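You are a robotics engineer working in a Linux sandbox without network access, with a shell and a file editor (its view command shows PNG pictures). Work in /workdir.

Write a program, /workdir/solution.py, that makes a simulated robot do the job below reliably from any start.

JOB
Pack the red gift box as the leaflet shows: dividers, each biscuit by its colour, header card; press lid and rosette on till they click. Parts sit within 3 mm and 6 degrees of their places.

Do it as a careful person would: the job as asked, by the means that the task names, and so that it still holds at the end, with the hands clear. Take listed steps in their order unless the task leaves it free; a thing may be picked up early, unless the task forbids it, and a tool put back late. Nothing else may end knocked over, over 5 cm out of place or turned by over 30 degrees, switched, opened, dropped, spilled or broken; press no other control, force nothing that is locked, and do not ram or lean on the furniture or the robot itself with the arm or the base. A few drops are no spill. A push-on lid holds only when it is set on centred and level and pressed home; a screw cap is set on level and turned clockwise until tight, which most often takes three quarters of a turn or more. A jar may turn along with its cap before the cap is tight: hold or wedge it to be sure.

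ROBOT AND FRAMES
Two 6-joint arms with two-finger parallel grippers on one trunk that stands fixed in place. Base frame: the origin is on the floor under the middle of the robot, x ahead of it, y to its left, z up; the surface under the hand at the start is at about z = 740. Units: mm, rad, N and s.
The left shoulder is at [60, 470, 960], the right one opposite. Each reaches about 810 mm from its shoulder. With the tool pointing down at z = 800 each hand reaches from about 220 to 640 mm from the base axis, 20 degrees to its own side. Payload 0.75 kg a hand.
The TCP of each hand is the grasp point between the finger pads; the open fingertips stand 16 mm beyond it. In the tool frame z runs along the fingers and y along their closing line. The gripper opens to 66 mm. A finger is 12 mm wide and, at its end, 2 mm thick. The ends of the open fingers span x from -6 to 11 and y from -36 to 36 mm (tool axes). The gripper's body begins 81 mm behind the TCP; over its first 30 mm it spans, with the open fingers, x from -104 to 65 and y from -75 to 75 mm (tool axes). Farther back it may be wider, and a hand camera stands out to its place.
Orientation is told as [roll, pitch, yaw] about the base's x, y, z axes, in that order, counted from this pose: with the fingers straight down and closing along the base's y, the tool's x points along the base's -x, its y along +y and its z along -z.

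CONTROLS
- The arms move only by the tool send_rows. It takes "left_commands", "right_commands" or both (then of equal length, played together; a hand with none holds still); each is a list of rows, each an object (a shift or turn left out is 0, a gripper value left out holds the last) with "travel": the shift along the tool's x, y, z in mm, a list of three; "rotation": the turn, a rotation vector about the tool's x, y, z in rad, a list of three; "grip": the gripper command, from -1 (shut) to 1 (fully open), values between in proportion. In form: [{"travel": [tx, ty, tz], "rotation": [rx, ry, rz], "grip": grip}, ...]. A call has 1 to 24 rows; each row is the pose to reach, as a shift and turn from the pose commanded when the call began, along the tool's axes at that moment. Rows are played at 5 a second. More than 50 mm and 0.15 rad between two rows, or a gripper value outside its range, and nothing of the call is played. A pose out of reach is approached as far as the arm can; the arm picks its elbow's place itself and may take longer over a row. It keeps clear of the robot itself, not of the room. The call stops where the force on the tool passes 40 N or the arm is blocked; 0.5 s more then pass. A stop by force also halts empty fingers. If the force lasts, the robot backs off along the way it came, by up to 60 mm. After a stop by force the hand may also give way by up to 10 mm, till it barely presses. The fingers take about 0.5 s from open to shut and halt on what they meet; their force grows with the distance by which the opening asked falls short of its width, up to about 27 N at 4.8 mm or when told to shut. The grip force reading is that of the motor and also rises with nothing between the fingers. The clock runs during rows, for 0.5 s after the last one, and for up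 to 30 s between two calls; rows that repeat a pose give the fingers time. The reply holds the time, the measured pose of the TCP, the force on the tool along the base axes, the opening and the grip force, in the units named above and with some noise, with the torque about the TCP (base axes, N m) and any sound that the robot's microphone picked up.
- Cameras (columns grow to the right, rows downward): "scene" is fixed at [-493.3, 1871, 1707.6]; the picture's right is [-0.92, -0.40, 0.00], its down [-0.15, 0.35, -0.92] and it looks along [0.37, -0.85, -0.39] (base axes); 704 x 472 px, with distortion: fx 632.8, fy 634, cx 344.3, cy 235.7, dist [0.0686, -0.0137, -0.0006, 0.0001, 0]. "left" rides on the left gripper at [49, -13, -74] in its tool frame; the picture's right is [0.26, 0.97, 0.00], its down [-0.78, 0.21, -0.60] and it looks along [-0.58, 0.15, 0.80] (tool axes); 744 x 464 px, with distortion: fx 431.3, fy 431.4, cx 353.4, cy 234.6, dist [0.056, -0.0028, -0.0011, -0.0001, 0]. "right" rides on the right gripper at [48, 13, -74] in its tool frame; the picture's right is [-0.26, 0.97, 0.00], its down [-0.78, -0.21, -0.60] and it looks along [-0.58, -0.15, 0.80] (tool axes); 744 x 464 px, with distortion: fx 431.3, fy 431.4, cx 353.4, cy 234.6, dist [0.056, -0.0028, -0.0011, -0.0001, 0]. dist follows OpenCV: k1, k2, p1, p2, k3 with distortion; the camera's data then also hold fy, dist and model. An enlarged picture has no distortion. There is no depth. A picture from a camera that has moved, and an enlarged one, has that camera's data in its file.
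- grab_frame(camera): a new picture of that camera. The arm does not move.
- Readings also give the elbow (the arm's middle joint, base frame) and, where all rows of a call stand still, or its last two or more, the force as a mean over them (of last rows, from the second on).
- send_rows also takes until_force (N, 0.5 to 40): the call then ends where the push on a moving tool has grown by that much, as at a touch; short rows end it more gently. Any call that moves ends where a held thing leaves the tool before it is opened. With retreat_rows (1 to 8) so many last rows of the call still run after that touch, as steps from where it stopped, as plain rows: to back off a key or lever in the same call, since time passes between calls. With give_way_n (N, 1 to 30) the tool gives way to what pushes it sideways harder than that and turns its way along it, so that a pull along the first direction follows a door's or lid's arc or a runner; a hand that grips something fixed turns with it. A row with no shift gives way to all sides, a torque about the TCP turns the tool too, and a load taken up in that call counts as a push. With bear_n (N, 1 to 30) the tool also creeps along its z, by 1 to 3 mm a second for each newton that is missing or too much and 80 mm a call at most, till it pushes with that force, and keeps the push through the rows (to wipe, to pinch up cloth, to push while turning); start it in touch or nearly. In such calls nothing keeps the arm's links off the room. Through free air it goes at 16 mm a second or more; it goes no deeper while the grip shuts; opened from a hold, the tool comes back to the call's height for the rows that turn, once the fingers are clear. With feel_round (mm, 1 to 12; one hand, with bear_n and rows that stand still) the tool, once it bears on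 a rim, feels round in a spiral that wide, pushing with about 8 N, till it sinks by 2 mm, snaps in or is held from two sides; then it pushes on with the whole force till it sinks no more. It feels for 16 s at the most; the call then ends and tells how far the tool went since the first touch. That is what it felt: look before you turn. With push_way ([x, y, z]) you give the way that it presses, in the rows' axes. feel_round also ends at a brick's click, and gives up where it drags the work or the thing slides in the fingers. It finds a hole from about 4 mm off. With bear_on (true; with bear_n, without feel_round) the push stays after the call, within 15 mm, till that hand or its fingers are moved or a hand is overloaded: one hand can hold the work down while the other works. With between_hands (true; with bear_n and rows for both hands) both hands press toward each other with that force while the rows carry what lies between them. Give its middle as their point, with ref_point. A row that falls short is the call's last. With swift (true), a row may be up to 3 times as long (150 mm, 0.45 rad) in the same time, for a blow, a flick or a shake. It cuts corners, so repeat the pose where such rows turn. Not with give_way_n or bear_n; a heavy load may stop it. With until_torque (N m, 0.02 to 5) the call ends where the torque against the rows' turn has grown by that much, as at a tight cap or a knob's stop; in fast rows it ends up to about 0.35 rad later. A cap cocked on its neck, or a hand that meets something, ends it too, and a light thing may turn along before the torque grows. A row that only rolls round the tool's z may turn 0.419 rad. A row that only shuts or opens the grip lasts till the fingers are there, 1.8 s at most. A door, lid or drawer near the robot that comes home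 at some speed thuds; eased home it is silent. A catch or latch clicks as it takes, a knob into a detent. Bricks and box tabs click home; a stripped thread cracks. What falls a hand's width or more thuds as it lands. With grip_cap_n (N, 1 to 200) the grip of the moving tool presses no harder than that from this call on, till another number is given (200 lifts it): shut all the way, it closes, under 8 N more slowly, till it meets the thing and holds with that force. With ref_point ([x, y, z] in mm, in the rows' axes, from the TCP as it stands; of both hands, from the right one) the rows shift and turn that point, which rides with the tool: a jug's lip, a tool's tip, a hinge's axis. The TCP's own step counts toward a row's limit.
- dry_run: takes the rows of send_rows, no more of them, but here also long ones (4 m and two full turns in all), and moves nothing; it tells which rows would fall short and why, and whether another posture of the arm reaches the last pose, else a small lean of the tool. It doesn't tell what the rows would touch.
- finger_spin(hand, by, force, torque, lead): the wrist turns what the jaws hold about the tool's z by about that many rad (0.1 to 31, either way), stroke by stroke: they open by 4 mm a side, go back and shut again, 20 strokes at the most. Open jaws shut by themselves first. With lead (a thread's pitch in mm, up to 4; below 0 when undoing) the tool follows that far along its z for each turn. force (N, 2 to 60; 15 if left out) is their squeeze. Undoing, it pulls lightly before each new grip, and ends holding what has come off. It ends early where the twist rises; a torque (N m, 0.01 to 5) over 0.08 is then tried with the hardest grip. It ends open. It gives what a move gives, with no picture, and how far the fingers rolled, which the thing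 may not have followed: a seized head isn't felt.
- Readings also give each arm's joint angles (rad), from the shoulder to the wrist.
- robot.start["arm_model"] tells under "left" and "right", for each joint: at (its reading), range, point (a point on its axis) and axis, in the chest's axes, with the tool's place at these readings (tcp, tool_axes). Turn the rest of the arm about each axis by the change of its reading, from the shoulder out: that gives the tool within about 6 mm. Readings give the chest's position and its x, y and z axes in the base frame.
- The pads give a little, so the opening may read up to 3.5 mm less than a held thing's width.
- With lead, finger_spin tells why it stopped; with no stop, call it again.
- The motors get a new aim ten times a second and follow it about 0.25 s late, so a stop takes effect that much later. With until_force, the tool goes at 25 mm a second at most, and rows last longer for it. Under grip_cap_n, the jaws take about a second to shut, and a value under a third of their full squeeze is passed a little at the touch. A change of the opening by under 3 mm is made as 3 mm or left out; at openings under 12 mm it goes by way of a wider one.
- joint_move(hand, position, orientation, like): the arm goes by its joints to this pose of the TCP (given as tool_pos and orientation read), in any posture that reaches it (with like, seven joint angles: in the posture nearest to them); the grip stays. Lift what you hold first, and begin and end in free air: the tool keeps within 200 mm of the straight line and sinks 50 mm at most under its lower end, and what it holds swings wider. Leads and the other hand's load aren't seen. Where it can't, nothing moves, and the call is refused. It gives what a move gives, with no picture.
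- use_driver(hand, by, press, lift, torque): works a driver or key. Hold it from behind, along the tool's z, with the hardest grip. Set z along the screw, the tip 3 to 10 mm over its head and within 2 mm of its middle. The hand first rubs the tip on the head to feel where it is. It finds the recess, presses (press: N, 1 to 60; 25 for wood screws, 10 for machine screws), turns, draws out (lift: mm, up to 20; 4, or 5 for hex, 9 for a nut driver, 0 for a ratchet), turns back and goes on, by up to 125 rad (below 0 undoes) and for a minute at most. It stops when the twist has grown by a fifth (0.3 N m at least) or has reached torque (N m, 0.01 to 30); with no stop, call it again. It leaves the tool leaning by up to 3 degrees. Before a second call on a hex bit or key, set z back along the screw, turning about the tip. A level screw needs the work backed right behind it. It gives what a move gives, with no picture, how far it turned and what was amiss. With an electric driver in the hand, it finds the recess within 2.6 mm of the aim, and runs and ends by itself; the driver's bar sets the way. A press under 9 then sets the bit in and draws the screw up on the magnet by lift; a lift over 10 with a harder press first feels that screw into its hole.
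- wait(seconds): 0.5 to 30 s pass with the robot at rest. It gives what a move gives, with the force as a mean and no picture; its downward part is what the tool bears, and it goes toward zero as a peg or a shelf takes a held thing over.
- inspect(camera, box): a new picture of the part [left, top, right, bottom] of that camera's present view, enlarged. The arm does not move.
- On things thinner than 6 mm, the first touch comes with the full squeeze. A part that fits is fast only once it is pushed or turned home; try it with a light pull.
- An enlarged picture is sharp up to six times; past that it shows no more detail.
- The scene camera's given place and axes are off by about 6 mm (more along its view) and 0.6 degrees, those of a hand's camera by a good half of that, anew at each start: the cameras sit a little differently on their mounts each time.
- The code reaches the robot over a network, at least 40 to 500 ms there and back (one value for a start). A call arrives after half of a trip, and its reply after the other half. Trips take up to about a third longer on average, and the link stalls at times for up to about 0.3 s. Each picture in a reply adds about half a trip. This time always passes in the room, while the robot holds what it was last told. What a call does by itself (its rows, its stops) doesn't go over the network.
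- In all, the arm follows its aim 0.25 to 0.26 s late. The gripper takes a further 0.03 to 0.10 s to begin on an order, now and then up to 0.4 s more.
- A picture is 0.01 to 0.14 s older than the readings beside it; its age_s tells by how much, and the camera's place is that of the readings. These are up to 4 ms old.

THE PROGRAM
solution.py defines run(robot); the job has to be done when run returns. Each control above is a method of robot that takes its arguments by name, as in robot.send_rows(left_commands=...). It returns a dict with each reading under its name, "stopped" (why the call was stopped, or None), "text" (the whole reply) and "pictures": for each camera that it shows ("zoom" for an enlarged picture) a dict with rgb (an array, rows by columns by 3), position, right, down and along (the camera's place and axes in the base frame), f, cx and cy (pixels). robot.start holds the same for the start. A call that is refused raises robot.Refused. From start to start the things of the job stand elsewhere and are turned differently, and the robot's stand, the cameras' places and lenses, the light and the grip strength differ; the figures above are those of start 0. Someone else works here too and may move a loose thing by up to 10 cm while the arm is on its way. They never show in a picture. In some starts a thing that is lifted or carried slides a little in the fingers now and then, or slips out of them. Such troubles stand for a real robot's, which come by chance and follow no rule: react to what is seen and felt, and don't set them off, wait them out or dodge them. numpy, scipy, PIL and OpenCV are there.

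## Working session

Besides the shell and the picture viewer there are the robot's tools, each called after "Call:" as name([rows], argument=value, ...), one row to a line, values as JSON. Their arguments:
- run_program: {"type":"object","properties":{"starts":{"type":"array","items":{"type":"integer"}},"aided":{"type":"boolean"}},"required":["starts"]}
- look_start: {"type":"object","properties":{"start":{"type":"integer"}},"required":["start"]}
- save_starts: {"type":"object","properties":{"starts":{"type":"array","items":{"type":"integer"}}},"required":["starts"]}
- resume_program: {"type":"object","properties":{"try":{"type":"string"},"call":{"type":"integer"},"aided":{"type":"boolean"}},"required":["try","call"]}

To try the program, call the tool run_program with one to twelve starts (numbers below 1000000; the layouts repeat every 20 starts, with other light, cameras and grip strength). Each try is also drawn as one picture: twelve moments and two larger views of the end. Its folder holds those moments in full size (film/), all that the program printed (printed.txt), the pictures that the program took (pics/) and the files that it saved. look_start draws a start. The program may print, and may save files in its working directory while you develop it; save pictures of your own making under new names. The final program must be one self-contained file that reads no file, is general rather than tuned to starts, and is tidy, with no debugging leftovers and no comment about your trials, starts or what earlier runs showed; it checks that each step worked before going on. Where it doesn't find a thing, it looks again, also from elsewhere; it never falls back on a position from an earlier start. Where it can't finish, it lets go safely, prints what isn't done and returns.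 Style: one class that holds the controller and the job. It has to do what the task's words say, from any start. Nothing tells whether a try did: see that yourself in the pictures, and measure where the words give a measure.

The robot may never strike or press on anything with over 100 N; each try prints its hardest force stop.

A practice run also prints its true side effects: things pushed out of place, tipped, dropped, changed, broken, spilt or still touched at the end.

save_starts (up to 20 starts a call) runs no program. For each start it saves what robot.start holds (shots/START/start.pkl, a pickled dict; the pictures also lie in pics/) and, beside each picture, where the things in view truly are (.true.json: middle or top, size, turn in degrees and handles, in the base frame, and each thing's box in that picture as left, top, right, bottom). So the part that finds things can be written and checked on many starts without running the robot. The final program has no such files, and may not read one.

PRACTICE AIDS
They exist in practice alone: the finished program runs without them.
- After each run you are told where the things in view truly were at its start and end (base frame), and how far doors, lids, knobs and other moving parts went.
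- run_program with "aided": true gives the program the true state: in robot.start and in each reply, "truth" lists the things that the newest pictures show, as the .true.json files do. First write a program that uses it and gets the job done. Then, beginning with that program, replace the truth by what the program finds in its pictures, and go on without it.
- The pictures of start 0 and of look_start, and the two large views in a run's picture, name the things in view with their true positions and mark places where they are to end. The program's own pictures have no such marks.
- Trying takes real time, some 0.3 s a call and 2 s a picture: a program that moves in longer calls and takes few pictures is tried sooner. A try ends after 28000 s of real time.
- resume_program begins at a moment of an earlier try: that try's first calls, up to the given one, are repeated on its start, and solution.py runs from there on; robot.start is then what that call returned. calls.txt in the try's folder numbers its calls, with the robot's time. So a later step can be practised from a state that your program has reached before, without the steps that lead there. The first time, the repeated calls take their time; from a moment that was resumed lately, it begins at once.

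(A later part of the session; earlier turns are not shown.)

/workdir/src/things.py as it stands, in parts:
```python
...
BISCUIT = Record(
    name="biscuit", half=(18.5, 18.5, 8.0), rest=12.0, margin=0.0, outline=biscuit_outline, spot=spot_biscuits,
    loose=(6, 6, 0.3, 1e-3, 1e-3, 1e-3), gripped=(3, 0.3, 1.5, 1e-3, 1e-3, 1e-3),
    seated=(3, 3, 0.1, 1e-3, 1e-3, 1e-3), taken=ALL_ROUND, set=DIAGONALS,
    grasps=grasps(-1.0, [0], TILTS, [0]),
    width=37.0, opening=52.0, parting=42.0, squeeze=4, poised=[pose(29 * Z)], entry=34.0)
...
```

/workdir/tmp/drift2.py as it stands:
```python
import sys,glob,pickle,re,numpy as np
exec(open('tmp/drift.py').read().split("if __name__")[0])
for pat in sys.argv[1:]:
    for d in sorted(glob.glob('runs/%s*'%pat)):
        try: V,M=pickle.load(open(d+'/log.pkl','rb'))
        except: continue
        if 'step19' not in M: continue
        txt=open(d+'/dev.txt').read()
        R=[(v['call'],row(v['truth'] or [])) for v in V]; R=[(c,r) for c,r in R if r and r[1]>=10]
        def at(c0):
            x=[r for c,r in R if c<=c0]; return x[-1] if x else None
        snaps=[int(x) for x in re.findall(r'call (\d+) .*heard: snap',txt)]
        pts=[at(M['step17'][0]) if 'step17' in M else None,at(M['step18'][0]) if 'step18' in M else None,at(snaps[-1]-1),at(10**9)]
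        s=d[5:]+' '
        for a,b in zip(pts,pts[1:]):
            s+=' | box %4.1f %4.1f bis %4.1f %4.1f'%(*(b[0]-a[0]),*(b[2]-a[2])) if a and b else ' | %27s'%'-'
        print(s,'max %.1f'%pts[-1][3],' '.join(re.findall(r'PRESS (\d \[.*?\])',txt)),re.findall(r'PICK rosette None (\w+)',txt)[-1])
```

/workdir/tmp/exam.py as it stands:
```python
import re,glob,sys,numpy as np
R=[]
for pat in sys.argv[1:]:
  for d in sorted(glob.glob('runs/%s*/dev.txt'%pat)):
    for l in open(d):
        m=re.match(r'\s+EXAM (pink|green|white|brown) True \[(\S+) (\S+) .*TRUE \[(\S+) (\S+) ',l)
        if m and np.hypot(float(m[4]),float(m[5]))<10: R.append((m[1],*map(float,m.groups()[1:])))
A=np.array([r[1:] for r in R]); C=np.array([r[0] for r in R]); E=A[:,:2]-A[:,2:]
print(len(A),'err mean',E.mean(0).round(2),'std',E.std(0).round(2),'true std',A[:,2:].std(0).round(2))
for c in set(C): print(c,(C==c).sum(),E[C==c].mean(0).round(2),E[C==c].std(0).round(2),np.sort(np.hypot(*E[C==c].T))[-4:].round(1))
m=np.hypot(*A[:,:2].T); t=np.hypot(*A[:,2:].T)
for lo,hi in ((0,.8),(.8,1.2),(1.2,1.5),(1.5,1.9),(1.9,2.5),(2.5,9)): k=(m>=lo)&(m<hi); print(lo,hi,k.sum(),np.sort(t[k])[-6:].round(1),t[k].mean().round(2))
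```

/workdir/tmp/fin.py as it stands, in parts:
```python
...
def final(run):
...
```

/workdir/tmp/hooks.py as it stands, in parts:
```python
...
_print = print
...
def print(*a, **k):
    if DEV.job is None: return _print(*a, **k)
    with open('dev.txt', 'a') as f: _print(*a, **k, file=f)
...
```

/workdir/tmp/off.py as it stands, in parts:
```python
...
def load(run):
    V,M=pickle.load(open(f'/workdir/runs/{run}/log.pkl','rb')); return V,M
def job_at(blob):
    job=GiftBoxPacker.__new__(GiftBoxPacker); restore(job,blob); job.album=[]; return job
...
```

Call:
run_program(starts=[140,141,142,143,144,145,146,147,148,149,150,151], aided=true)

```text
start 140: the program ran to its end; ended at 1838 s after 968 calls; force stops 0; side effects: none; picture: runs/065_start140/film.png
truly, at the start (base frame, mm): long divider middle [364.0, -300.0, 762.0], turned -90.0 degrees; long divider middle [396.0, -300.0, 762.0], turned -90.0 degrees; short divider middle [268.0, -300.0, 762.0], turned -90.0 degrees; short divider middle [300.0, -300.0, 762.0], turned -90.0 degrees; short divider middle [332.0, -300.0, 762.0], turned -90.0 degrees; iced biscuit middle [391.0, 292.0, 752.0], turned -143.0 degrees; iced biscuit middle [314.0, 166.0, 752.0], turned -48.0 degrees; iced biscuit middle [318.0, 232.0, 752.0], turned -31.0 degrees; iced biscuit middle [330.0, 367.0, 752.0], turned 30.0 degrees; iced biscuit middle [387.0, 227.0, 752.0], turned 22.0 degrees; iced biscuit middle [397.0, 358.0, 752.0], turned 159.0 degrees; iced biscuit middle [325.0, 298.0, 752.0], turned -50.0 degrees; iced biscuit middle [451.0, 221.0, 752.0], turned -97.0 degrees; iced biscuit middle [459.0, 285.0, 752.0], turned 123.0 degrees; iced biscuit middle [377.0, 158.0, 752.0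], turned -117.0 degrees; iced biscuit middle [444.0, 152.0, 752.0], turned -125.0 degrees
truly, at the end (base frame, mm): long divider middle [417.0, -55.0, 758.0], turned -90.0 degrees; long divider middle [466.0, -55.0, 758.0], turned -90.0 degrees; short divider middle [441.0, -103.0, 758.0], turned 180.0 degrees; short divider middle [441.0, -56.0, 758.0], turned 180.0 degrees; short divider middle [441.0, -7.0, 758.0], turned 180.0 degrees; iced biscuit middle [395.0, 16.0, 752.0], turned -158.0 degrees; iced biscuit middle [440.0, -32.0, 752.0], turned -30.0 degrees; iced biscuit middle [393.0, -127.0, 752.0], turned -14.0 degrees; iced biscuit middle [489.0, -128.0, 752.0], turned -8.0 degrees; iced biscuit middle [490.0, 18.0, 752.0], turned 128.0 degrees; iced biscuit middle [489.0, -32.0, 752.0], turned 55.0 degrees; iced biscuit middle [441.0, -127.0, 752.0], turned -126.0 degrees; iced biscuit middle [394.0, -79.0, 752.0], turned 92.0 degrees; iced biscuit middle [442.0, -79.0, 752.0], turned -132.0 degrees; iced biscuit middle [490.0, -79.0, 752.0], turned -140.0 degrees; iced biscuit middle [442.0, 16.0, 752.0], turned -113.0 degrees

start 141: the program ran to its end; ended at 2016 s after 971 calls; force stops 0; side effects: none; picture: runs/065_start141/film.png
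truly, at the start (base frame, mm): long divider middle [364.0, -350.0, 762.0], turned -90.0 degrees; long divider middle [396.0, -350.0, 762.0], turned -90.0 degrees; short divider middle [268.0, -350.0, 762.0], turned -90.0 degrees; short divider middle [300.0, -350.0, 762.0], turned -90.0 degrees; short divider middle [332.0, -350.0, 762.0], turned -90.0 degrees; iced biscuit middle [412.0, 250.0, 752.0], turned -120.0 degrees; iced biscuit middle [390.0, 104.0, 752.0], turned -25.0 degrees; iced biscuit middle [368.0, 166.0, 752.0], turned -8.0 degrees; iced biscuit middle [326.0, 295.0, 752.0], turned 54.0 degrees; iced biscuit middle [433.0, 189.0, 752.0], turned 45.0 degrees; iced biscuit middle [391.0, 313.0, 752.0], turned -178.0 degrees; iced biscuit middle [348.0, 229.0, 752.0], turned -27.0 degrees; iced biscuit middle [494.0, 208.0, 752.0], turned -73.0 degrees; iced biscuit middle [476.0, 270.0, 752.0], turned 146.0 degrees; iced biscuit middle [451.0, 121.0, 752.0], turned -94.0 degrees; iced biscuit middle [516.0, 142.0, 752.0], turned -102.0 degrees
truly, at the end (base frame, mm): long divider middle [465.0, -105.0, 758.0], turned -90.0 degrees; long divider middle [417.0, -105.0, 758.0], turned -90.0 degrees; short divider middle [441.0, -153.0, 758.0], turned 180.0 degrees; short divider middle [441.0, -57.0, 758.0], turned -180.0 degrees; short divider middle [441.0, -105.0, 758.0], turned 180.0 degrees; iced biscuit middle [393.0, -33.0, 752.0], turned -135.0 degrees; iced biscuit middle [395.0, -80.0, 752.0], turned -26.0 degrees; iced biscuit middle [490.0, -34.0, 752.0], turned 7.0 degrees; iced biscuit middle [395.0, -177.0, 752.0], turned -23.0 degrees; iced biscuit middle [490.0, -176.0, 752.0], turned 0.0 degrees; iced biscuit middle [393.0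, -128.0, 752.0], turned 121.0 degrees; iced biscuit middle [441.0, -129.0, 752.0], turned -42.0 degrees; iced biscuit middle [441.0, -178.0, 752.0], turned -134.0 degrees; iced biscuit middle [442.0, -81.0, 752.0], turned 130.0 degrees; iced biscuit middle [490.0, -81.0, 752.0], turned -124.0 degrees; iced biscuit middle [490.0, -128.0, 752.0], turned -132.0 degrees

start 142: the program ran to its end; ended at 1768 s after 857 calls; force stops 0; side effects: none; picture: runs/065_start142/film.png
truly, at the start (base frame, mm): long divider middle [364.0, -200.0, 762.0], turned -90.0 degrees; long divider middle [396.0, -200.0, 762.0], turned -90.0 degrees; short divider middle [268.0, -200.0, 762.0], turned -90.0 degrees; short divider middle [300.0, -200.0, 762.0], turned -90.0 degrees; short divider middle [332.0, -200.0, 762.0], turned -90.0 degrees; iced biscuit middle [372.0, 402.0, 752.0], turned -127.0 degrees; iced biscuit middle [331.0, 259.0, 752.0], turned -33.0 degrees; iced biscuit middle [318.0, 324.0, 752.0], turned -16.0 degrees; iced biscuit middle [294.0, 458.0, 752.0], turned 46.0 degrees; iced biscuit middle [386.0, 338.0, 752.0], turned 37.0 degrees; iced biscuit middle [360.0, 466.0, 752.0], turned 174.0 degrees; iced biscuit middle [307.0, 389.0, 752.0], turned -34.0 degrees; iced biscuit middle [449.0, 348.0, 752.0], turned -81.0 degrees; iced biscuit middle [439.0, 412.0, 752.0], turned 138.0 degrees; iced biscuit middle [394.0, 268.0, 752.0], turned -102.0 degrees; iced biscuit middle [461.0, 281.0, 752.0], turned -110.0 degrees
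truly, at the end (base frame, mm): long divider middle [416.0, 47.0, 758.0], turned -90.0 degrees; long divider middle [464.0, 47.0, 758.0], turned -90.0 degrees; short divider middle [440.0, -1.0, 758.0], turned 180.0 degrees; short divider middle [440.0, 94.0, 758.0], turned 0.0 degrees; short divider middle [440.0, 46.0, 758.0], turned 180.0 degrees; iced biscuit middle [393.0, 118.0, 752.0], turned -158.0 degrees; iced biscuit middle [394.0, 71.0, 752.0], turned -48.0 degrees; iced biscuit middle [392.0, 23.0, 752.0], turned -30.0 degrees; iced biscuit middle [441.0, 23.0, 752.0], turned 0.0 degrees; iced biscuit middle [442.0, 119.0, 752.0], turned 7.0 degrees; iced biscuit middle [441.0, 70.0, 752.0], turned 130.0 degrees; iced biscuit middle [490.0, 70.0, 752.0], turned -63.0 degrees; iced biscuit middle [489.0, 22.0, 752.0], turned -111.0 degrees; iced biscuit middle [489.0, 117.0, 752.0], turned 108.0 degrees; iced biscuit middle [441.0, -26.0, 752.0], turned -125.0 degrees; iced biscuit middle [488.0, -26.0, 752.0], turned -6.0 degrees

start 143: the program ran to its end; ended at 2121 s after 984 calls; force stops 0; side effects: none; picture: runs/065_start143/film.png
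truly, at the start (base frame, mm): long divider middle [364.0, -350.0, 762.0], turned -90.0 degrees; long divider middle [396.0, -350.0, 762.0], turned -90.0 degrees; short divider middle [268.0, -350.0, 762.0], turned -90.0 degrees; short divider middle [300.0, -350.0, 762.0], turned -90.0 degrees; short divider middle [332.0, -350.0, 762.0], turned -90.0 degrees; iced biscuit middle [381.0, 205.0, 752.0], turned -128.0 degrees; iced biscuit middle [339.0, 63.0, 752.0], turned -33.0 degrees; iced biscuit middle [326.0, 128.0, 752.0], turned -16.0 degrees; iced biscuit middle [303.0, 262.0, 752.0], turned 45.0 degrees; iced biscuit middle [394.0, 142.0, 752.0], turned 37.0 degrees; iced biscuit middle [369.0, 270.0, 752.0], turned 174.0 degrees; iced biscuit middle [316.0, 193.0, 752.0], turned -35.0 degrees; iced biscuit middle [457.0, 152.0, 752.0], turned -82.0 degrees; iced biscuit middle [448.0, 216.0, 752.0], turned 138.0 degrees; iced biscuit middle [403.0, 72.0, 752.0], turned -102.0 degrees; iced biscuit middle [469.0, 84.0, 752.0], turned -110.0 degrees
truly, at the end (base frame, mm): long divider middle [468.0, -105.0, 758.0], turned -90.0 degrees; long divider middle [420.0, -105.0, 758.0], turned -90.0 degrees; short divider middle [444.0, -153.0, 758.0], turned -180.0 degrees; short divider middle [443.0, -56.0, 758.0], turned -180.0 degrees; short divider middle [443.0, -105.0, 758.0], turned -180.0 degrees; iced biscuit middle [395.0, -33.0, 752.0], turned -127.0 degrees; iced biscuit middle [396.0, -81.0, 752.0], turned -47.0 degrees; iced biscuit middle [395.0, -129.0, 752.0], turned -30.0 degrees; iced biscuit middle [444.0, -129.0, 752.0], turned 17.0 degrees; iced biscuit middle [445.0, -32.0, 752.0], turned 37.0 degrees; iced biscuit middle [492.0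, -31.0, 752.0], turned 69.0 degrees; iced biscuit middle [492.0, -79.0, 752.0], turned -63.0 degrees; iced biscuit middle [444.0, -176.0, 752.0], turned -96.0 degrees; iced biscuit middle [443.0, -80.0, 752.0], turned 139.0 degrees; iced biscuit middle [397.0, -177.0, 752.0], turned -117.0 degrees; iced biscuit middle [491.0, -129.0, 752.0], turned -125.0 degrees

start 144: the program ran to its end; ended at 1823 s after 896 calls; force stops 0; side effects: none; picture: runs/065_start144/film.png
truly, at the start (base frame, mm): long divider middle [364.0, -300.0, 762.0], turned -90.0 degrees; long divider middle [396.0, -300.0, 762.0], turned -90.0 degrees; short divider middle [268.0, -300.0, 762.0], turned -90.0 degrees; short divider middle [300.0, -300.0, 762.0], turned -90.0 degrees; short divider middle [332.0, -300.0, 762.0], turned -90.0 degrees; iced biscuit middle [353.0, 272.0, 752.0], turned -130.0 degrees; iced biscuit middle [306.0, 132.0, 752.0], turned -35.0 degrees; iced biscuit middle [295.0, 197.0, 752.0], turned -18.0 degrees; iced biscuit middle [277.0, 332.0, 752.0], turned 43.0 degrees; iced biscuit middle [364.0, 208.0, 752.0], turned 35.0 degrees; iced biscuit middle [344.0, 337.0, 752.0], turned 172.0 degrees; iced biscuit middle [287.0, 263.0, 752.0], turned -37.0 degrees; iced biscuit middle [427.0, 215.0, 752.0], turned -84.0 degrees; iced biscuit middle [420.0, 280.0, 752.0], turned 136.0 degrees; iced biscuit middle [369.0, 138.0, 752.0], turned -105.0 degrees; iced biscuit middle [436.0, 147.0, 752.0], turned -112.0 degrees
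truly, at the end (base frame, mm): long divider middle [466.0, -56.0, 758.0], turned -90.0 degrees; long divider middle [417.0, -56.0, 758.0], turned -90.0 degrees; short divider middle [442.0, -103.0, 758.0], turned -180.0 degrees; short divider middle [442.0, -56.0, 758.0], turned -180.0 degrees; short divider middle [442.0, -8.0, 758.0], turned -180.0 degrees; iced biscuit middle [393.0, 16.0, 752.0], turned -146.0 degrees; iced biscuit middle [489.0, -128.0, 752.0], turned -62.0 degrees; iced biscuit middle [441.0, -32.0, 752.0], turned -30.0 degrees; iced biscuit middle [490.0, -31.0, 752.0], turned 149.0 degrees; iced biscuit middle [490.0, 17.0, 752.0], turned -173.0 degrees; iced biscuit middle [394.0, -80.0, 752.0], turned 121.0 degrees; iced biscuit middle [442.0, -79.0, 752.0], turned -119.0 degrees; iced biscuit middle [490.0, -79.0, 752.0], turned 157.0 degrees; iced biscuit middle [442.0, 17.0, 752.0], turned -98.0 degrees; header card middle [530.0, -57.0, 779.0], turned -90.0 degrees; box lid middle [442.0, -56.0, 781.0], turned -90.0 degrees

start 145: the program ran to its end; ended at 2272 s after 1029 calls; force stops 0; side effects: none; picture: runs/065_start145/film.png
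truly, at the start (base frame, mm): long divider middle [364.0, -350.0, 762.0], turned -90.0 degrees; long divider middle [396.0, -350.0, 762.0], turned -90.0 degrees; short divider middle [268.0, -350.0, 762.0], turned -90.0 degrees; short divider middle [300.0, -350.0, 762.0], turned -90.0 degrees; short divider middle [332.0, -350.0, 762.0], turned -90.0 degrees; iced biscuit middle [404.0, 256.0, 752.0], turned -142.0 degrees; iced biscuit middle [329.0, 129.0, 752.0], turned -47.0 degrees; iced biscuit middle [332.0, 194.0, 752.0], turned -30.0 degrees; iced biscuit middle [342.0, 330.0, 752.0], turned 31.0 degrees; iced biscuit middle [401.0, 191.0, 752.0], turned 23.0 degrees; iced biscuit middle [408.0, 322.0, 752.0], turned 160.0 degrees; iced biscuit middle [338.0, 260.0, 752.0], turned -49.0 degrees; iced biscuit middle [465.0, 186.0, 752.0], turned -96.0 degrees; iced biscuit middle [472.0, 250.0, 752.0], turned 124.0 degrees; iced biscuit middle [392.0, 121.0, 752.0], turned -116.0 degrees; iced biscuit middle [460.0, 117.0, 752.0], turned -124.0 degrees
truly, at the end (base frame, mm): long divider middle [464.0, -106.0, 758.0], turned -90.0 degrees; long divider middle [416.0, -106.0, 758.0], turned -90.0 degrees; short divider middle [440.0, -154.0, 758.0], turned 180.0 degrees; short divider middle [440.0, -58.0, 758.0], turned 180.0 degrees; short divider middle [440.0, -106.0, 758.0], turned 180.0 degrees; iced biscuit middle [392.0, -35.0, 752.0], turned -156.0 degrees; iced biscuit middle [392.0, -83.0, 752.0], turned -61.0 degrees; iced biscuit middle [393.0, -130.0, 752.0], turned -60.0 degrees; iced biscuit middle [393.0, -178.0, 752.0], turned -13.0 degrees; iced biscuit middle [489.0, -177.0, 752.0], turned 9.0 degrees; iced biscuit middle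 [489.0, -33.0, 752.0], turned 40.0 degrees; iced biscuit middle [440.0, -130.0, 752.0], turned -63.0 degrees; iced biscuit middle [441.0, -178.0, 752.0], turned -145.0 degrees; iced biscuit middle [441.0, -82.0, 752.0], turned 94.0 degrees; iced biscuit middle [490.0, -82.0, 752.0], turned -131.0 degrees; iced biscuit middle [489.0, -130.0, 752.0], turned -153.0 degrees

start 146: the program ran to its end; ended at 1991 s after 891 calls; force stops 0; side effects: none; picture: runs/065_start146/film.png
truly, at the start (base frame, mm): long divider middle [464.0, -300.0, 762.0], turned -90.0 degrees; long divider middle [496.0, -300.0, 762.0], turned -90.0 degrees; short divider middle [368.0, -300.0, 762.0], turned -90.0 degrees; short divider middle [400.0, -300.0, 762.0], turned -90.0 degrees; short divider middle [432.0, -300.0, 762.0], turned -90.0 degrees; iced biscuit middle [472.0, 256.0, 752.0], turned -147.0 degrees; iced biscuit middle [386.0, 135.0, 752.0], turned -52.0 degrees; iced biscuit middle [394.0, 200.0, 752.0], turned -35.0 degrees; iced biscuit middle [416.0, 335.0, 752.0], turned 27.0 degrees; iced biscuit middle [463.0, 191.0, 752.0], turned 18.0 degrees; iced biscuit middle [481.0, 321.0, 752.0], turned 155.0 degrees; iced biscuit middle [406.0, 266.0, 752.0], turned -54.0 degrees; iced biscuit middle [526.0, 180.0, 752.0], turned -101.0 degrees; iced biscuit middle [538.0, 244.0, 752.0], turned 119.0 degrees; iced biscuit middle [448.0, 123.0, 752.0], turned -121.0 degrees; iced biscuit middle [515.0, 112.0, 752.0], turned -129.0 degrees
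truly, at the end (base frame, mm): long divider middle [517.0, -57.0, 758.0], turned -90.0 degrees; long divider middle [565.0, -57.0, 758.0], turned -90.0 degrees; short divider middle [541.0, -8.0, 758.0], turned 0.0 degrees; short divider middle [541.0, -56.0, 758.0], turned 180.0 degrees; short divider middle [541.0, -104.0, 758.0], turned -180.0 degrees; iced biscuit middle [493.0, 16.0, 752.0], turned -156.0 degrees; iced biscuit middle [589.0, -127.0, 752.0], turned -66.0 degrees; iced biscuit middle [493.0, -80.0, 752.0], turned -50.0 degrees; iced biscuit middle [493.0, -129.0, 752.0], turned -10.0 degrees; iced biscuit middle [541.0, 15.0, 752.0], turned 0.0 degrees; iced biscuit middle [589.0, 17.0, 752.0], turned -130.0 degrees; iced biscuit middle [541.0, -80.0, 752.0], turned -115.0 degrees; iced biscuit middle [541.0, -127.0, 752.0], turned -131.0 degrees; iced biscuit middle [542.0, -32.0, 752.0], turned 156.0 degrees; iced biscuit middle [590.0, -33.0, 752.0], turned -150.0 degrees; iced biscuit middle [590.0, -78.0, 752.0], turned -114.0 degrees

start 147: the program ran to its end; ended at 1710 s after 846 calls; force stops 0; side effects: none; picture: runs/065_start147/film.png
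truly, at the start (base frame, mm): long divider middle [414.0, -250.0, 762.0], turned -90.0 degrees; long divider middle [446.0, -250.0, 762.0], turned -90.0 degrees; short divider middle [318.0, -250.0, 762.0], turned -90.0 degrees; short divider middle [350.0, -250.0, 762.0], turned -90.0 degrees; short divider middle [382.0, -250.0, 762.0], turned -90.0 degrees; iced biscuit middle [501.0, 345.0, 752.0], turned -136.0 degrees; iced biscuit middle [440.0, 210.0, 752.0], turned -41.0 degrees; iced biscuit middle [436.0, 276.0, 752.0], turned -24.0 degrees; iced biscuit middle [431.0, 412.0, 752.0], turned 38.0 degrees; iced biscuit middle [506.0, 280.0, 752.0], turned 29.0 degrees; iced biscuit middle [498.0, 411.0, 752.0], turned 166.0 degrees; iced biscuit middle [435.0, 342.0, 752.0], turned -43.0 degrees; iced biscuit middle [569.0, 281.0, 752.0], turned -89.0 degrees; iced biscuit middle [569.0, 346.0, 752.0], turned 130.0 degrees; iced biscuit middle [504.0, 210.0, 752.0], turned -110.0 degrees; iced biscuit middle [572.0, 213.0, 752.0], turned -118.0 degrees
truly, at the end (base frame, mm): long divider middle [466.0, -6.0, 758.0], turned -90.0 degrees; long divider middle [514.0, -6.0, 758.0], turned -90.0 degrees; short divider middle [491.0, 42.0, 758.0], turned -180.0 degrees; short divider middle [490.0, -54.0, 758.0], turned 180.0 degrees; short divider middle [491.0, -6.0, 758.0], turned 180.0 degrees; iced biscuit middle [443.0, 66.0, 752.0], turned -165.0 degrees; iced biscuit middle [443.0, 19.0, 752.0], turned -55.0 degrees; iced biscuit middle [443.0, -31.0, 752.0], turned -38.0 degrees; iced biscuit middle [539.0, 18.0, 752.0], turned 98.0 degrees; iced biscuit middle [491.0, 66.0, 752.0], turned 15.0 degrees; iced biscuit middle [491.0, 17.0,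 752.0], turned 120.0 degrees; iced biscuit middle [490.0, -30.0, 752.0], turned 32.0 degrees; iced biscuit middle [538.0, -30.0, 752.0], turned -44.0 degrees; iced biscuit middle [539.0, 66.0, 752.0], turned 100.0 degrees; iced biscuit middle [442.0, -77.0, 752.0], turned -124.0 degrees; iced biscuit middle [491.0, -78.0, 752.0], turned -148.0 degrees

start 148: the program ran to its end; ended at 2438 s after 1117 calls; force stops 0; side effects: none; picture: runs/065_start148/film.png
truly, at the start (base frame, mm): long divider middle [414.0, -250.0, 762.0], turned -90.0 degrees; long divider middle [446.0, -250.0, 762.0], turned -90.0 degrees; short divider middle [318.0, -250.0, 762.0], turned -90.0 degrees; short divider middle [350.0, -250.0, 762.0], turned -90.0 degrees; short divider middle [382.0, -250.0, 762.0], turned -90.0 degrees; iced biscuit middle [432.0, 318.0, 752.0], turned -150.0 degrees; iced biscuit middle [339.0, 203.0, 752.0], turned -55.0 degrees; iced biscuit middle [352.0, 267.0, 752.0], turned -38.0 degrees; iced biscuit middle [382.0, 400.0, 752.0], turned 23.0 degrees; iced biscuit middle [420.0, 254.0, 752.0], turned 15.0 degrees; iced biscuit middle [446.0, 382.0, 752.0], turned 151.0 degrees; iced biscuit middle [367.0, 332.0, 752.0], turned -57.0 degrees; iced biscuit middle [482.0, 239.0, 752.0], turned -104.0 degrees; iced biscuit middle [498.0, 301.0, 752.0], turned 115.0 degrees; iced biscuit middle [401.0, 186.0, 752.0], turned -125.0 degrees; iced biscuit middle [467.0, 172.0, 752.0], turned -133.0 degrees
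truly, at the end (base frame, mm): long divider middle [468.0, -7.0, 758.0], turned -90.0 degrees; long divider middle [516.0, -7.0, 758.0], turned -90.0 degrees; short divider middle [492.0, 42.0, 758.0], turned -180.0 degrees; short divider middle [492.0, -6.0, 758.0], turned -180.0 degrees; short divider middle [492.0, -55.0, 758.0], turned -180.0 degrees; iced biscuit middle [444.0, 66.0, 752.0], turned -166.0 degrees; iced biscuit middle [444.0, 17.0, 752.0], turned -57.0 degrees; iced biscuit middle [541.0, 65.0, 752.0], turned -24.0 degrees; iced biscuit middle [492.0, -31.0, 752.0], turned 98.0 degrees; iced biscuit middle [493.0, 65.0, 752.0], turned 0.0 degrees; iced biscuit middle [443.0, -31.0, 752.0], turned 121.0 degrees; iced biscuit middle [445.0, -78.0, 752.0], turned -90.0 degrees; iced biscuit middle [491.0, -79.0, 752.0], turned -135.0 degrees; iced biscuit middle [494.0, 18.0, 752.0], turned 100.0 degrees; iced biscuit middle [542.0, 18.0, 752.0], turned -111.0 degrees; iced biscuit middle [541.0, -30.0, 752.0], turned -163.0 degrees

start 149: the program ran to its end; ended at 1815 s after 916 calls; force stops 0; side effects: none; picture: runs/065_start149/film.png
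truly, at the start (base frame, mm): long divider middle [364.0, -300.0, 762.0], turned -90.0 degrees; long divider middle [396.0, -300.0, 762.0], turned -90.0 degrees; short divider middle [268.0, -300.0, 762.0], turned -90.0 degrees; short divider middle [300.0, -300.0, 762.0], turned -90.0 degrees; short divider middle [332.0, -300.0, 762.0], turned -90.0 degrees; iced biscuit middle [391.0, 292.0, 752.0], turned -152.0 degrees; iced biscuit middle [294.0, 179.0, 752.0], turned -57.0 degrees; iced biscuit middle [309.0, 243.0, 752.0], turned -40.0 degrees; iced biscuit middle [342.0, 375.0, 752.0], turned 21.0 degrees; iced biscuit middle [377.0, 228.0, 752.0], turned 13.0 degrees; iced biscuit middle [406.0, 356.0, 752.0], turned 150.0 degrees; iced biscuit middle [326.0, 307.0, 752.0], turned -59.0 degrees; iced biscuit middle [438.0, 211.0, 752.0], turned -106.0 degrees; iced biscuit middle [456.0, 273.0, 752.0], turned 114.0 degrees; iced biscuit middle [355.0, 161.0, 752.0], turned -126.0 degrees; iced biscuit middle [421.0, 145.0, 752.0], turned -134.0 degrees
truly, at the end (base frame, mm): long divider middle [417.0, -55.0, 758.0], turned -90.0 degrees; long divider middle [465.0, -55.0, 758.0], turned -90.0 degrees; short divider middle [441.0, -103.0, 758.0], turned 180.0 degrees; short divider middle [441.0, -55.0, 758.0], turned -180.0 degrees; short divider middle [441.0, -7.0, 758.0], turned -180.0 degrees; iced biscuit middle [392.0, 18.0, 752.0], turned -175.0 degrees; iced biscuit middle [441.0, 16.0, 752.0], turned -42.0 degrees; iced biscuit middle [490.0, 18.0, 752.0], turned -9.0 degrees; iced biscuit middle [393.0, -127.0, 752.0], turned -23.0 degrees; iced biscuit middle [489.0, -128.0, 752.0], turned 0.0 degrees; iced biscuit middle [441.0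, -32.0, 752.0], turned 136.0 degrees; iced biscuit middle [488.0, -31.0, 752.0], turned 47.0 degrees; iced biscuit middle [442.0, -127.0, 752.0], turned -135.0 degrees; iced biscuit middle [393.0, -80.0, 752.0], turned 99.0 degrees; iced biscuit middle [441.0, -78.0, 752.0], turned -51.0 degrees; iced biscuit middle [488.0, -79.0, 752.0], turned -149.0 degrees

start 150: the program ran to its end; ended at 2031 s after 1035 calls; force stops 0; side effects: none; picture: runs/065_start150/film.png
truly, at the start (base frame, mm): long divider middle [364.0, -400.0, 762.0], turned -90.0 degrees; long divider middle [396.0, -400.0, 762.0], turned -90.0 degrees; short divider middle [268.0, -400.0, 762.0], turned -90.0 degrees; short divider middle [300.0, -400.0, 762.0], turned -90.0 degrees; short divider middle [332.0, -400.0, 762.0], turned -90.0 degrees; iced biscuit middle [420.0, 199.0, 752.0], turned -127.0 degrees; iced biscuit middle [380.0, 56.0, 752.0], turned -32.0 degrees; iced biscuit middle [366.0, 120.0, 752.0], turned -15.0 degrees; iced biscuit middle [341.0, 254.0, 752.0], turned 46.0 degrees; iced biscuit middle [434.0, 135.0, 752.0], turned 38.0 degrees; iced biscuit middle [407.0, 263.0, 752.0], turned 175.0 degrees; iced biscuit middle [355.0, 185.0, 752.0], turned -34.0 degrees; iced biscuit middle [497.0, 146.0, 752.0], turned -81.0 degrees; iced biscuit middle [487.0, 210.0, 752.0], turned 139.0 degrees; iced biscuit middle [443.0, 65.0, 752.0], turned -101.0 degrees; iced biscuit middle [510.0, 78.0, 752.0], turned -109.0 degrees
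truly, at the end (base frame, mm): long divider middle [418.0, -153.0, 758.0], turned -90.0 degrees; long divider middle [466.0, -153.0, 758.0], turned -90.0 degrees; short divider middle [441.0, -201.0, 758.0], turned -180.0 degrees; short divider middle [441.0, -105.0, 758.0], turned -180.0 degrees; short divider middle [441.0, -153.0, 758.0], turned -180.0 degrees; iced biscuit middle [440.0, -226.0, 752.0], turned 174.0 degrees; iced biscuit middle [393.0, -129.0, 752.0], turned -47.0 degrees; iced biscuit middle [393.0, -177.0, 752.0], turned -30.0 degrees; iced biscuit middle [442.0, -177.0, 752.0], turned 16.0 degrees; iced biscuit middle [443.0, -81.0, 752.0], turned 37.0 degrees; iced biscuit middle [442.0, -130.0, 752.0], turned 145.0 degrees; iced biscuit middle [489.0, -130.0, 752.0], turned -80.0 degrees; iced biscuit middle [394.0, -81.0, 752.0], turned -95.0 degrees; iced biscuit middle [489.0, -82.0, 752.0], turned 93.0 degrees; iced biscuit middle [394.0, -224.0, 752.0], turned -27.0 degrees; iced biscuit middle [490.0, -177.0, 752.0], turned -139.0 degrees

start 151: the program ran to its end; ended at 1773 s after 937 calls; force stops 0; side effects: none; picture: runs/065_start151/film.png
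truly, at the start (base frame, mm): long divider middle [364.0, -300.0, 762.0], turned -90.0 degrees; long divider middle [396.0, -300.0, 762.0], turned -90.0 degrees; short divider middle [268.0, -300.0, 762.0], turned -90.0 degrees; short divider middle [300.0, -300.0, 762.0], turned -90.0 degrees; short divider middle [332.0, -300.0, 762.0], turned -90.0 degrees; iced biscuit middle [460.0, 257.0, 752.0], turned -139.0 degrees; iced biscuit middle [390.0, 126.0, 752.0], turned -44.0 degrees; iced biscuit middle [390.0, 192.0, 752.0], turned -27.0 degrees; iced biscuit middle [394.0, 328.0, 752.0], turned 34.0 degrees; iced biscuit middle [460.0, 192.0, 752.0], turned 26.0 degrees; iced biscuit middle [461.0, 323.0, 752.0], turned 163.0 degrees; iced biscuit middle [393.0, 258.0, 752.0], turned -46.0 degrees; iced biscuit middle [523.0, 189.0, 752.0], turned -93.0 degrees; iced biscuit middle [527.0, 253.0, 752.0], turned 126.0 degrees; iced biscuit middle [454.0, 122.0, 752.0], turned -114.0 degrees; iced biscuit middle [521.0, 120.0, 752.0], turned -122.0 degrees
truly, at the end (base frame, mm): long divider middle [466.0, -56.0, 758.0], turned -90.0 degrees; long divider middle [418.0, -57.0, 758.0], turned -90.0 degrees; short divider middle [443.0, -105.0, 758.0], turned -180.0 degrees; short divider middle [442.0, -57.0, 758.0], turned -180.0 degrees; short divider middle [442.0, -9.0, 758.0], turned -180.0 degrees; iced biscuit middle [395.0, 15.0, 752.0], turned -154.0 degrees; iced biscuit middle [394.0, -33.0, 752.0], turned -44.0 degrees; iced biscuit middle [489.0, 15.0, 752.0], turned -27.0 degrees; iced biscuit middle [394.0, -128.0, 752.0], turned -11.0 degrees; iced biscuit middle [491.0, -130.0, 752.0], turned -4.0 degrees; iced biscuit middle [442.0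, -31.0, 752.0], turned 132.0 degrees; iced biscuit middle [491.0, -31.0, 752.0], turned -150.0 degrees; iced biscuit middle [444.0, -128.0, 752.0], turned -122.0 degrees; iced biscuit middle [394.0, -82.0, 752.0], turned 111.0 degrees; iced biscuit middle [442.0, -80.0, 752.0], turned -114.0 degrees; iced biscuit middle [490.0, -81.0, 752.0], turned -118.0 degrees
```

```bash
cd /workdir; grep "packed\|Not done\|Trouble" runs/065*/dev.txt | cut -c1-220; python tmp/fin.py 065 2>&1 | cut -c1-200; python tmp/strk.py 065 -v; python tmp/exam.py 065; python tmp/drift2.py 065
```

```text
runs/065_start140/dev.txt:The box is packed.
runs/065_start141/dev.txt:The box is packed.
runs/065_start142/dev.txt:The box is packed.
runs/065_start143/dev.txt:The box is packed.
runs/065_start144/dev.txt:Trouble: the lid is not between the fingers
runs/065_start144/dev.txt:The box is packed.
runs/065_start145/dev.txt:Trouble: the lid is not where it was
runs/065_start145/dev.txt:The box is packed.
runs/065_start146/dev.txt:The box is packed.
runs/065_start147/dev.txt:The box is packed.
runs/065_start148/dev.txt:Trouble: the biscuit is not where it was
runs/065_start148/dev.txt:The box is packed.
runs/065_start149/dev.txt:The box is packed.
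runs/065_start150/dev.txt:The box is packed.
runs/065_start151/dev.txt:The box is packed.
runs/065_start140 11 [2.  1.4 1.4 0.9] div 0.8 strokes 14
runs/065_start141 11 [2.6 2.1 1.9 1.8] div 0.4 strokes 6
runs/065_start142 11 [2.7 2.  2.  1.9] div 0.6 strokes 10
runs/065_start143 11 [1.9 1.7 1.6 1. ] div 0.8 strokes 11
runs/065_start144 11 [2.  1.5 0.9 0.8] div 0.8 strokes 7
runs/065_start145 11 [2.  1.5 1.4 1.1] div 0.1 strokes 7
runs/065_start146 11 [2.7 1.5 1.5 1.4] div 0.6 strokes 5
runs/065_start147 11 [1.8 1.6 1.3 1.3] div 1.0 strokes 8
runs/065_start148 11 [2.1 2.  1.3 1.3] div 0.6 strokes 13
runs/065_start149 11 [1.4 1.4 1.1 1. ] div 0.1 strokes 8
runs/065_start150 11 [1.7 1.6 1.2 1.2] div 0.6 strokes 14
runs/065_start151 11 [2.  2.  1.8 1.4] div 0.8 strokes 9
132 rms [0.83 0.78] mean [0.41 0.07] [(1.5, 28), (2, 8), (2.5, 3), (3, 0)]
{'name': 'long divider', 'centre': [466.0, -56.0, 758.0], 'size': [190.0, 2.0, 28.0], 'yaw': -90.0, 'tilt': 0, 'foot_top_z': [744.0, 772.0]} {'name': 'iced biscuit', 'centre': [394.0, -33.0, 752.0], '
065_start140/ brown [-1.2 -1.7] [-1.8 -0.3] [ 0.5 -1.1]
065_start140/ pink [-1.3 -1.7] [-1.6 -0.6] [1.4 1.6] [-1.3 -2.7] [-0.9 -1.6]
065_start140/ green [-0.3  1.5] [-1.3 -0.6]
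065_start140/ white [-0.4 -2.2] [-0.4 -1. ]
065_start140/ white [1.8 1.2] [ 0.2 -0. ]
065_start140/ white [-0.7 -1.5] [0.4 0.6]
065_start140/ brown [-2.2 -0.7] [1.3 2.6] [ 0.2 -0.7]
065_start140/ pink [ 2.1 -1. ] [1.5 0.8] [-0.8 -0.6]
065_start141/ pink [ 2.  -2.4] [2.4 1.3] [0.8 0.7]
065_start141/ pink [ 2.  -2.4] [0.9 1.1]
065_start141/ green [-0.2 -1.6] [1.8 1.5] [ 0.  -0.6]
065_start141/ brown [ 1.9 -1.3] [0.6 0.3]
065_start142/ brown [-0.6 -1.7] [ 1.  -0.8]
065_start142/ pink [-0.2  1.5] [ 1.6 -2. ] [ 1.4 -2.3] [ 0.8 -0.2]
065_start142/ green [0.8 3.6] [-0.4 -1.2]
065_start142/ white [ 2.1 -0.1] [ 0.9 -0.4]
065_start142/ green [-1.3  2.7] [-0.3  0.2]
065_start142/ pink [-2.  -1.9] [-1.3 -0.4]
065_start142/ white [-2.3  1.8] [ 0.8 -1.3]
065_start143/ pink [-0.6 -2.3] [3.3 1.6] [0.4 0.4]
065_start143/ pink [-3.6 -0.2] [2.4 0.4] [ 1.5 -0.1]
065_start143/ green [-0.5  2.2] [-0.3  1.4]
065_start143/ green [-0.5  2.2] [0.  0.9]
065_start143/ white [-2.6 -0.2] [-0.2  0.9]
065_start143/ brown [-1.4  1.7] [2.4 0.4] [0.1 0.1]
065_start143/ brown [1.7 0.8] [-1.2 -1.6] [-0.7 -1.4]
065_start144/ brown [ 1.  -3.5] [-1.8 -0.4] [-1.1 -0.9]
065_start144/ pink [2.6 1. ] [ 0.3 -0.2]
065_start144/ green [-1.2  1.7] [-1.1 -0.2]
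065_start144/ green [-0.3  1.5] [-0.8  0.1]
065_start144/ brown [-0.3 -1.7] [0.4 0.4]
065_start144/ white [-0.5  2. ] [1.4 0.7]
065_start145/ pink [ 1.9 -1. ] [-1.1 -0.9]
065_start145/ green [-2.4  0.7] [-1.  -1.4] [-1.7 -2.5] [1.7 1. ] [0.1 0.4]
065_start145/ green [ 2.2 -0.7] [0.7 0.5]
065_start145/ pink [0.8 2.3] [-0.1  1.3]
065_start146/ brown [ 3.8 -2.8] [0.1 0.3]
065_start146/ green [-0.2 -2.6] [0.4 0.6]
065_start146/ brown [0.5 1.9] [-1.8 -0.5] [-2.1 -0.8] [0.5 1.4]
065_start147/ brown [-0.5 -4.6] [ 0.1 -0.9]
065_start147/ pink [ 0.1 -2.3] [0.  0.3]
065_start147/ pink [-1.4 -2.4] [ 0.3 -0.7]
065_start147/ green [-3.1 -0.6] [-2.7 -0.3] [ 0.3 -1.1]
065_start147/ green [-3.1 -0.6] [-0.3 -0.3]
065_start147/ brown [ 0.9 -1.9] [0.1 0. ]
065_start147/ pink [0.2 1.6] [ 0.6 -0.1]
065_start148/ pink [-0.2 -3.7] [-0.3 -1.8] [-1.2  1.8] [-0.5 -0.3]
065_start148/ white [-1.4 -2.6] [0.9 0.1]
065_start148/ green [-2.4  0.3] [-0.3  0.1]
065_start148/ white [0.5 2.5] [-0.4 -0.6]
065_start148/ brown [-2.6 -0.9] [-2.4 -0.8] [1.8 1.9] [0.2 0.5]
065_start148/ pink [-0.6 -1.8] [1.8 1.6] [ 0.8 -0. ]
065_start149/ pink [ 1.4 -0.7] [-1.1 -0.2]
065_start149/ green [1.5 0.3] [0.5 0.9]
065_start149/ brown [ 1.9 -0.2] [-1.4 -1.2] [-1.4  0.5]
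065_start149/ white [-0.1  1.9] [-2.3 -1.4] [0.3 0.2]
065_start149/ brown [-1.   2.5] [0.6 2.7] [0.8 0.2]
065_start150/ brown [ 1.8 -1. ] [1.9 0.1]
065_start150/ pink [ 0.3 -2.3] [1.4 0.4]
065_start150/ green [2.9 0.1] [0.7 0.2]
065_start150/ green [ 0.2 -1.5] [-0.2 -1.4]
065_start150/ white [ 0.9 -1.8] [ 0.1 -1.8] [-0.2 -1.3]
065_start150/ white [2.9 0.9] [ 1.1 -0.3]
065_start150/ white [ 0.6 -1.5] [0.9 0.4]
065_start150/ brown [1.5 1. ] [1.5 0.7] [-1.2 -0.3]
065_start150/ brown [ 2.3 -2.5] [0.5 0.1]
065_start150/ pink [-1.1  2. ] [0.5 1.6] [-0.5  0.2]
065_start151/ pink [2.4 1.5] [-1.5 -2.4] [-0.5 -1.1]
065_start151/ green [ 2.7 -0.4] [-1.2 -0.1]
065_start151/ white [-0.3  1.6] [0.  1.3]
065_start151/ green [-2.  -1.5] [0.1 1.8] [1.6 2. ] [-0.8 -1.1]
065_start151/ white [-0.3  3.2] [-0.4  0.5]
065_start151/ brown [-1.6  1.7] [0.7 0.9]
108 along mean 0.11 std 1.27; across mean 0.01 std 0.96 xy mean [ 0.08 -0.04] std [1.16 1.09]
0 2 32 along -0.10 +- 1.35  across +- 1.01
2 2.7 45 along 0.20 +- 1.21  across +- 1.00
2.7 3.4 24 along 0.28 +- 1.22  across +- 0.79
3.4 9 7 along -0.09 +- 1.30  across +- 0.69
35 next = a*first+b*second [-0.21884101  0.07090624] rms 1.11707526284362 1.044753971675102
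239 err mean [-0.26 -0.1 ] std [0.6  0.55] true std [1.29 1.33]
brown 70 [-0.2  -0.16] [0.61 0.67] [1.6 1.7 1.7 1.9]
pink 49 [-0.49 -0.06] [0.54 0.51] [1.4 1.4 1.5 2.1]
green 63 [-0.22 -0.01] [0.57 0.43] [1.2 1.3 1.7 1.9]
white 57 [-0.18 -0.17] [0.6  0.52] [1.5 1.6 1.8 2.1]
0 0.8 60 [1.7 1.8 1.8 2.  2.1 2.1] 0.89
0.8 1.2 37 [1.5 1.6 1.7 1.7 1.7 1.8] 1.06
1.2 1.5 31 [1.8 1.8 1.9 1.9 2.5 2.6] 1.24
1.5 1.9 33 [2.3 2.3 2.4 2.6 2.7 3.4] 1.71
1.9 2.5 37 [3.1 3.1 3.1 3.2 3.3 3.6] 2.27
2.5 9 41 [3.6 3.6 3.7 3.8 4.1 5.2] 2.87
065_start140  | box  0.0  0.0 bis  0.0  0.0 | box  1.0  1.7 bis -0.2  0.1 | box -0.5 -0.3 bis -0.0 -0.1 max 1.6 5 [ -8. -10.  -5.] 3 [-5. -4. -2.] right
065_start141  | box -1.0 -1.0 bis  0.8  0.6 | box  1.0  1.0 bis -0.4 -0.5 | box  0.0  0.0 bis  0.1  0.1 max 2.2 4 [-2. -1. -2.] 4 [3. 2. 0.] right
065_start142  | box  0.0  0.0 bis  0.1 -0.3 | box -2.0  2.0 bis  0.7  0.4 | box  0.0  0.0 bis  0.0  0.0 max 2.4 4 [-0. -1. -3.] 3 [-11.  11.  -2.] left
065_start143  | box  0.0  0.0 bis -0.6  0.2 | box  2.0  2.3 bis  0.1 -0.3 | box  0.0  0.0 bis  0.0 -0.1 max 1.7 4 [-8. -9. -3.] 4 [-1.  0.  1.] right
065_start144  | box -1.0 -1.0 bis  0.2  0.1 | box  0.5  0.0 bis -0.1  0.0 | box  0.0  0.0 bis  0.3  0.0 max 2.6 3 [-0. -2. -2.] 4 [-4. -6.  1.] right
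065_start145  | box  0.0  0.0 bis -0.1 -0.2 | box  0.0  0.0 bis  0.0  0.0 | box  0.0  0.0 bis  0.0  0.2 max 2.0 4 [-2. -2. -3.] right
065_start146  | box  0.5  0.3 bis -0.5  0.2 | box -2.5 -2.3 bis  0.4 -0.0 | box  0.0  0.0 bis -0.3 -0.4 max 2.2 4 [-2. -2. -2.] 4 [12.  9.  1.] right
065_start147  | box  1.0  0.7 bis -0.7  0.2 | box -1.0 -0.3 bis  0.7  0.2 | box  0.0  0.3 bis  0.0 -0.3 max 1.4 4 [-3. -4. -3.] 4 [-11.  12.  -2.] right
065_start148  | box -1.0  0.0 bis  0.5  0.0 | box  2.0  0.3 bis  0.0  0.2 | box  0.0 -0.3 bis -0.3 -0.2 max 2.0 4 [ -9. -13.  -3.] 3 [6. 7. 1.] right
065_start149  | box  0.0  1.3 bis  0.4 -0.1 | box  0.0  0.0 bis  0.0  0.5 | box  0.0  0.0 bis -0.2 -0.3 max 1.4 5 [10. 10. -1.] 4 [ 4.  4. -0.] right
065_start150  | box  0.0  1.0 bis  0.1  0.1 | box  1.0  0.7 bis -0.7 -0.3 | box  0.0  0.0 bis -0.1  0.0 max 2.2 5 [-4. -4. -2.] 3 [-1.  0.  1.] right
065_start151  | box  0.0  0.0 bis -0.5 -0.2 | box -1.0  0.0 bis  0.5  0.0 | box  0.0  0.0 bis -0.1  0.0 max 2.2 4 [6. 6. 0.] 4 [ 2.  2. -0.] right
```

```bash
cd /workdir; cat > tmp/worst.py <<'E'
import sys,glob,pickle,re,numpy as np
exec(open('tmp/fin.py').read().split("if __name__")[0])
L=[]
for pat in sys.argv[1:]:
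  for d in sorted(glob.glob('runs/%s*/dev.txt'%pat)):
    if 'The box is packed' not in open(d).read(): continue
    run=d.split('/')[1]; o,D,T=final(run); V,M=load(run); job=job_at(M['end'][1])
    for q in o:
        st=min((s for s in job.steps if s.kind is BISCUIT),key=lambda s:np.linalg.norm(s.place[:2,3]-q[:2]))
        m=(st.thing.pose-st.place)[:2,3]; L.append((*q,*m))
        if np.hypot(*q[2:])>2.15: _print(run,st.colour,q[:2],'true',q[2:].round(1),'measured',m.round(1),'mean of run',o[:,2:].mean(0).round(1))
L=np.array(L); E=L[:,2:4]-L[:,4:]; _print('true-measured',E.mean(0),E.std(0),'measured',L[:,4:].mean(0),L[:,4:].std(0))
for x in (-48,0,48): _print(x,*[E[(L[:,0]==x)&(L[:,1]==y)].mean(0).round(1) for y in (72,24,-24,-72)])
E
python tmp/worst.py 065 064 061; python - <<'E'
import glob,pickle,numpy as np
A=[]
for f in sorted(glob.glob('/workdir/runs/0[3-6]*/log.pkl')):
    try: V,M=pickle.load(open(f,'rb'))
    except Exception as e: continue
    for v in V[::-1][:6]:
        T=v['truth'] or []
        lid=[t for t in T if 'lid' in t['name'] and abs(t['centre'][2]-781)<1.5]; D=[t['centre'] for t in T if 'divider' in t['name']]
        if lid and len(D)==5: A.append(np.array(lid[0]['centre'])-np.mean(D,0)); break
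print(len(A),np.round(A,1))
E
```

```text
065_start141 white [-48. -72.] true [ 2.6 -0.4] measured [ 1.2 -0.6] mean of run [0.9 0.2]
065_start142 white [-48. -72.] true [ 2.2 -1.7] measured [ 0.8 -1.3] mean of run [ 1.3 -0.4]
065_start146 brown [ 48. -24.] true [1.  2.5] measured [0.4 0.6] mean of run [0.3 0.6]
064_start100 pink [-48.  24.] true [-1.  -2.1] measured [-0.8 -1.5] mean of run [-0.4  0.1]
064_start100 green [48. 72.] true [-1.1  2.1] measured [-0.7  1.3] mean of run [-0.4  0.1]
064_start101 pink [-48.  24.] true [2.  0.9] measured [0. 0.] mean of run [ 0.6 -0. ]
064_start107 green [48. 72.] true [ 2.6 -0.6] measured [0.9 0.2] mean of run [0.6 0.1]
064_start110 white [48. 24.] true [ 2.1 -1.1] measured [ 1.1 -0.6] mean of run [0.5 0.2]
064_start114 green [-48. -24.] true [-1.7 -1.6] measured [-0.7 -0.2] mean of run [-0.2 -0.1]
064_start119 green [48. 72.] true [0.4 3.3] measured [0.6 1.5] mean of run [0.3 0.3]
064_start119 brown [ 48. -24.] true [0.9 2.3] measured [-0.5  1.3] mean of run [0.3 0.3]
064_start126 green [48. 72.] true [-2.   1.7] measured [-0.  0.] mean of run [0.5 0.6]
064_start138 pink [-48.  24.] true [ 0.9 -2.2] measured [ 0.6 -1.1] mean of run [ 0.2 -0.8]
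061_start73 brown [-48.  72.] true [ 1.1 -1.9] measured [ 0.6 -1.3] mean of run [ 0.  -0.5]
061_start87 pink [-48.  24.] true [-0.3  2.5] measured [-0.1  1.7] mean of run [-0.3  0.3]
true-measured [0.32 0.09] [0.6  0.57] measured [-0.06 -0.06] [0.67 0.72]
-48 [ 0.1 -0. ] [0.4 0.1] [ 0.  -0.2] [0.5 0.1]
0 [0.3 0.2] [ 0.3 -0. ] [0.2 0.1] [ 0.4 -0.1]
48 [0.2 0.4] [0.6 0.3] [0.5 0.3] [0.6 0.1]
0 []
```

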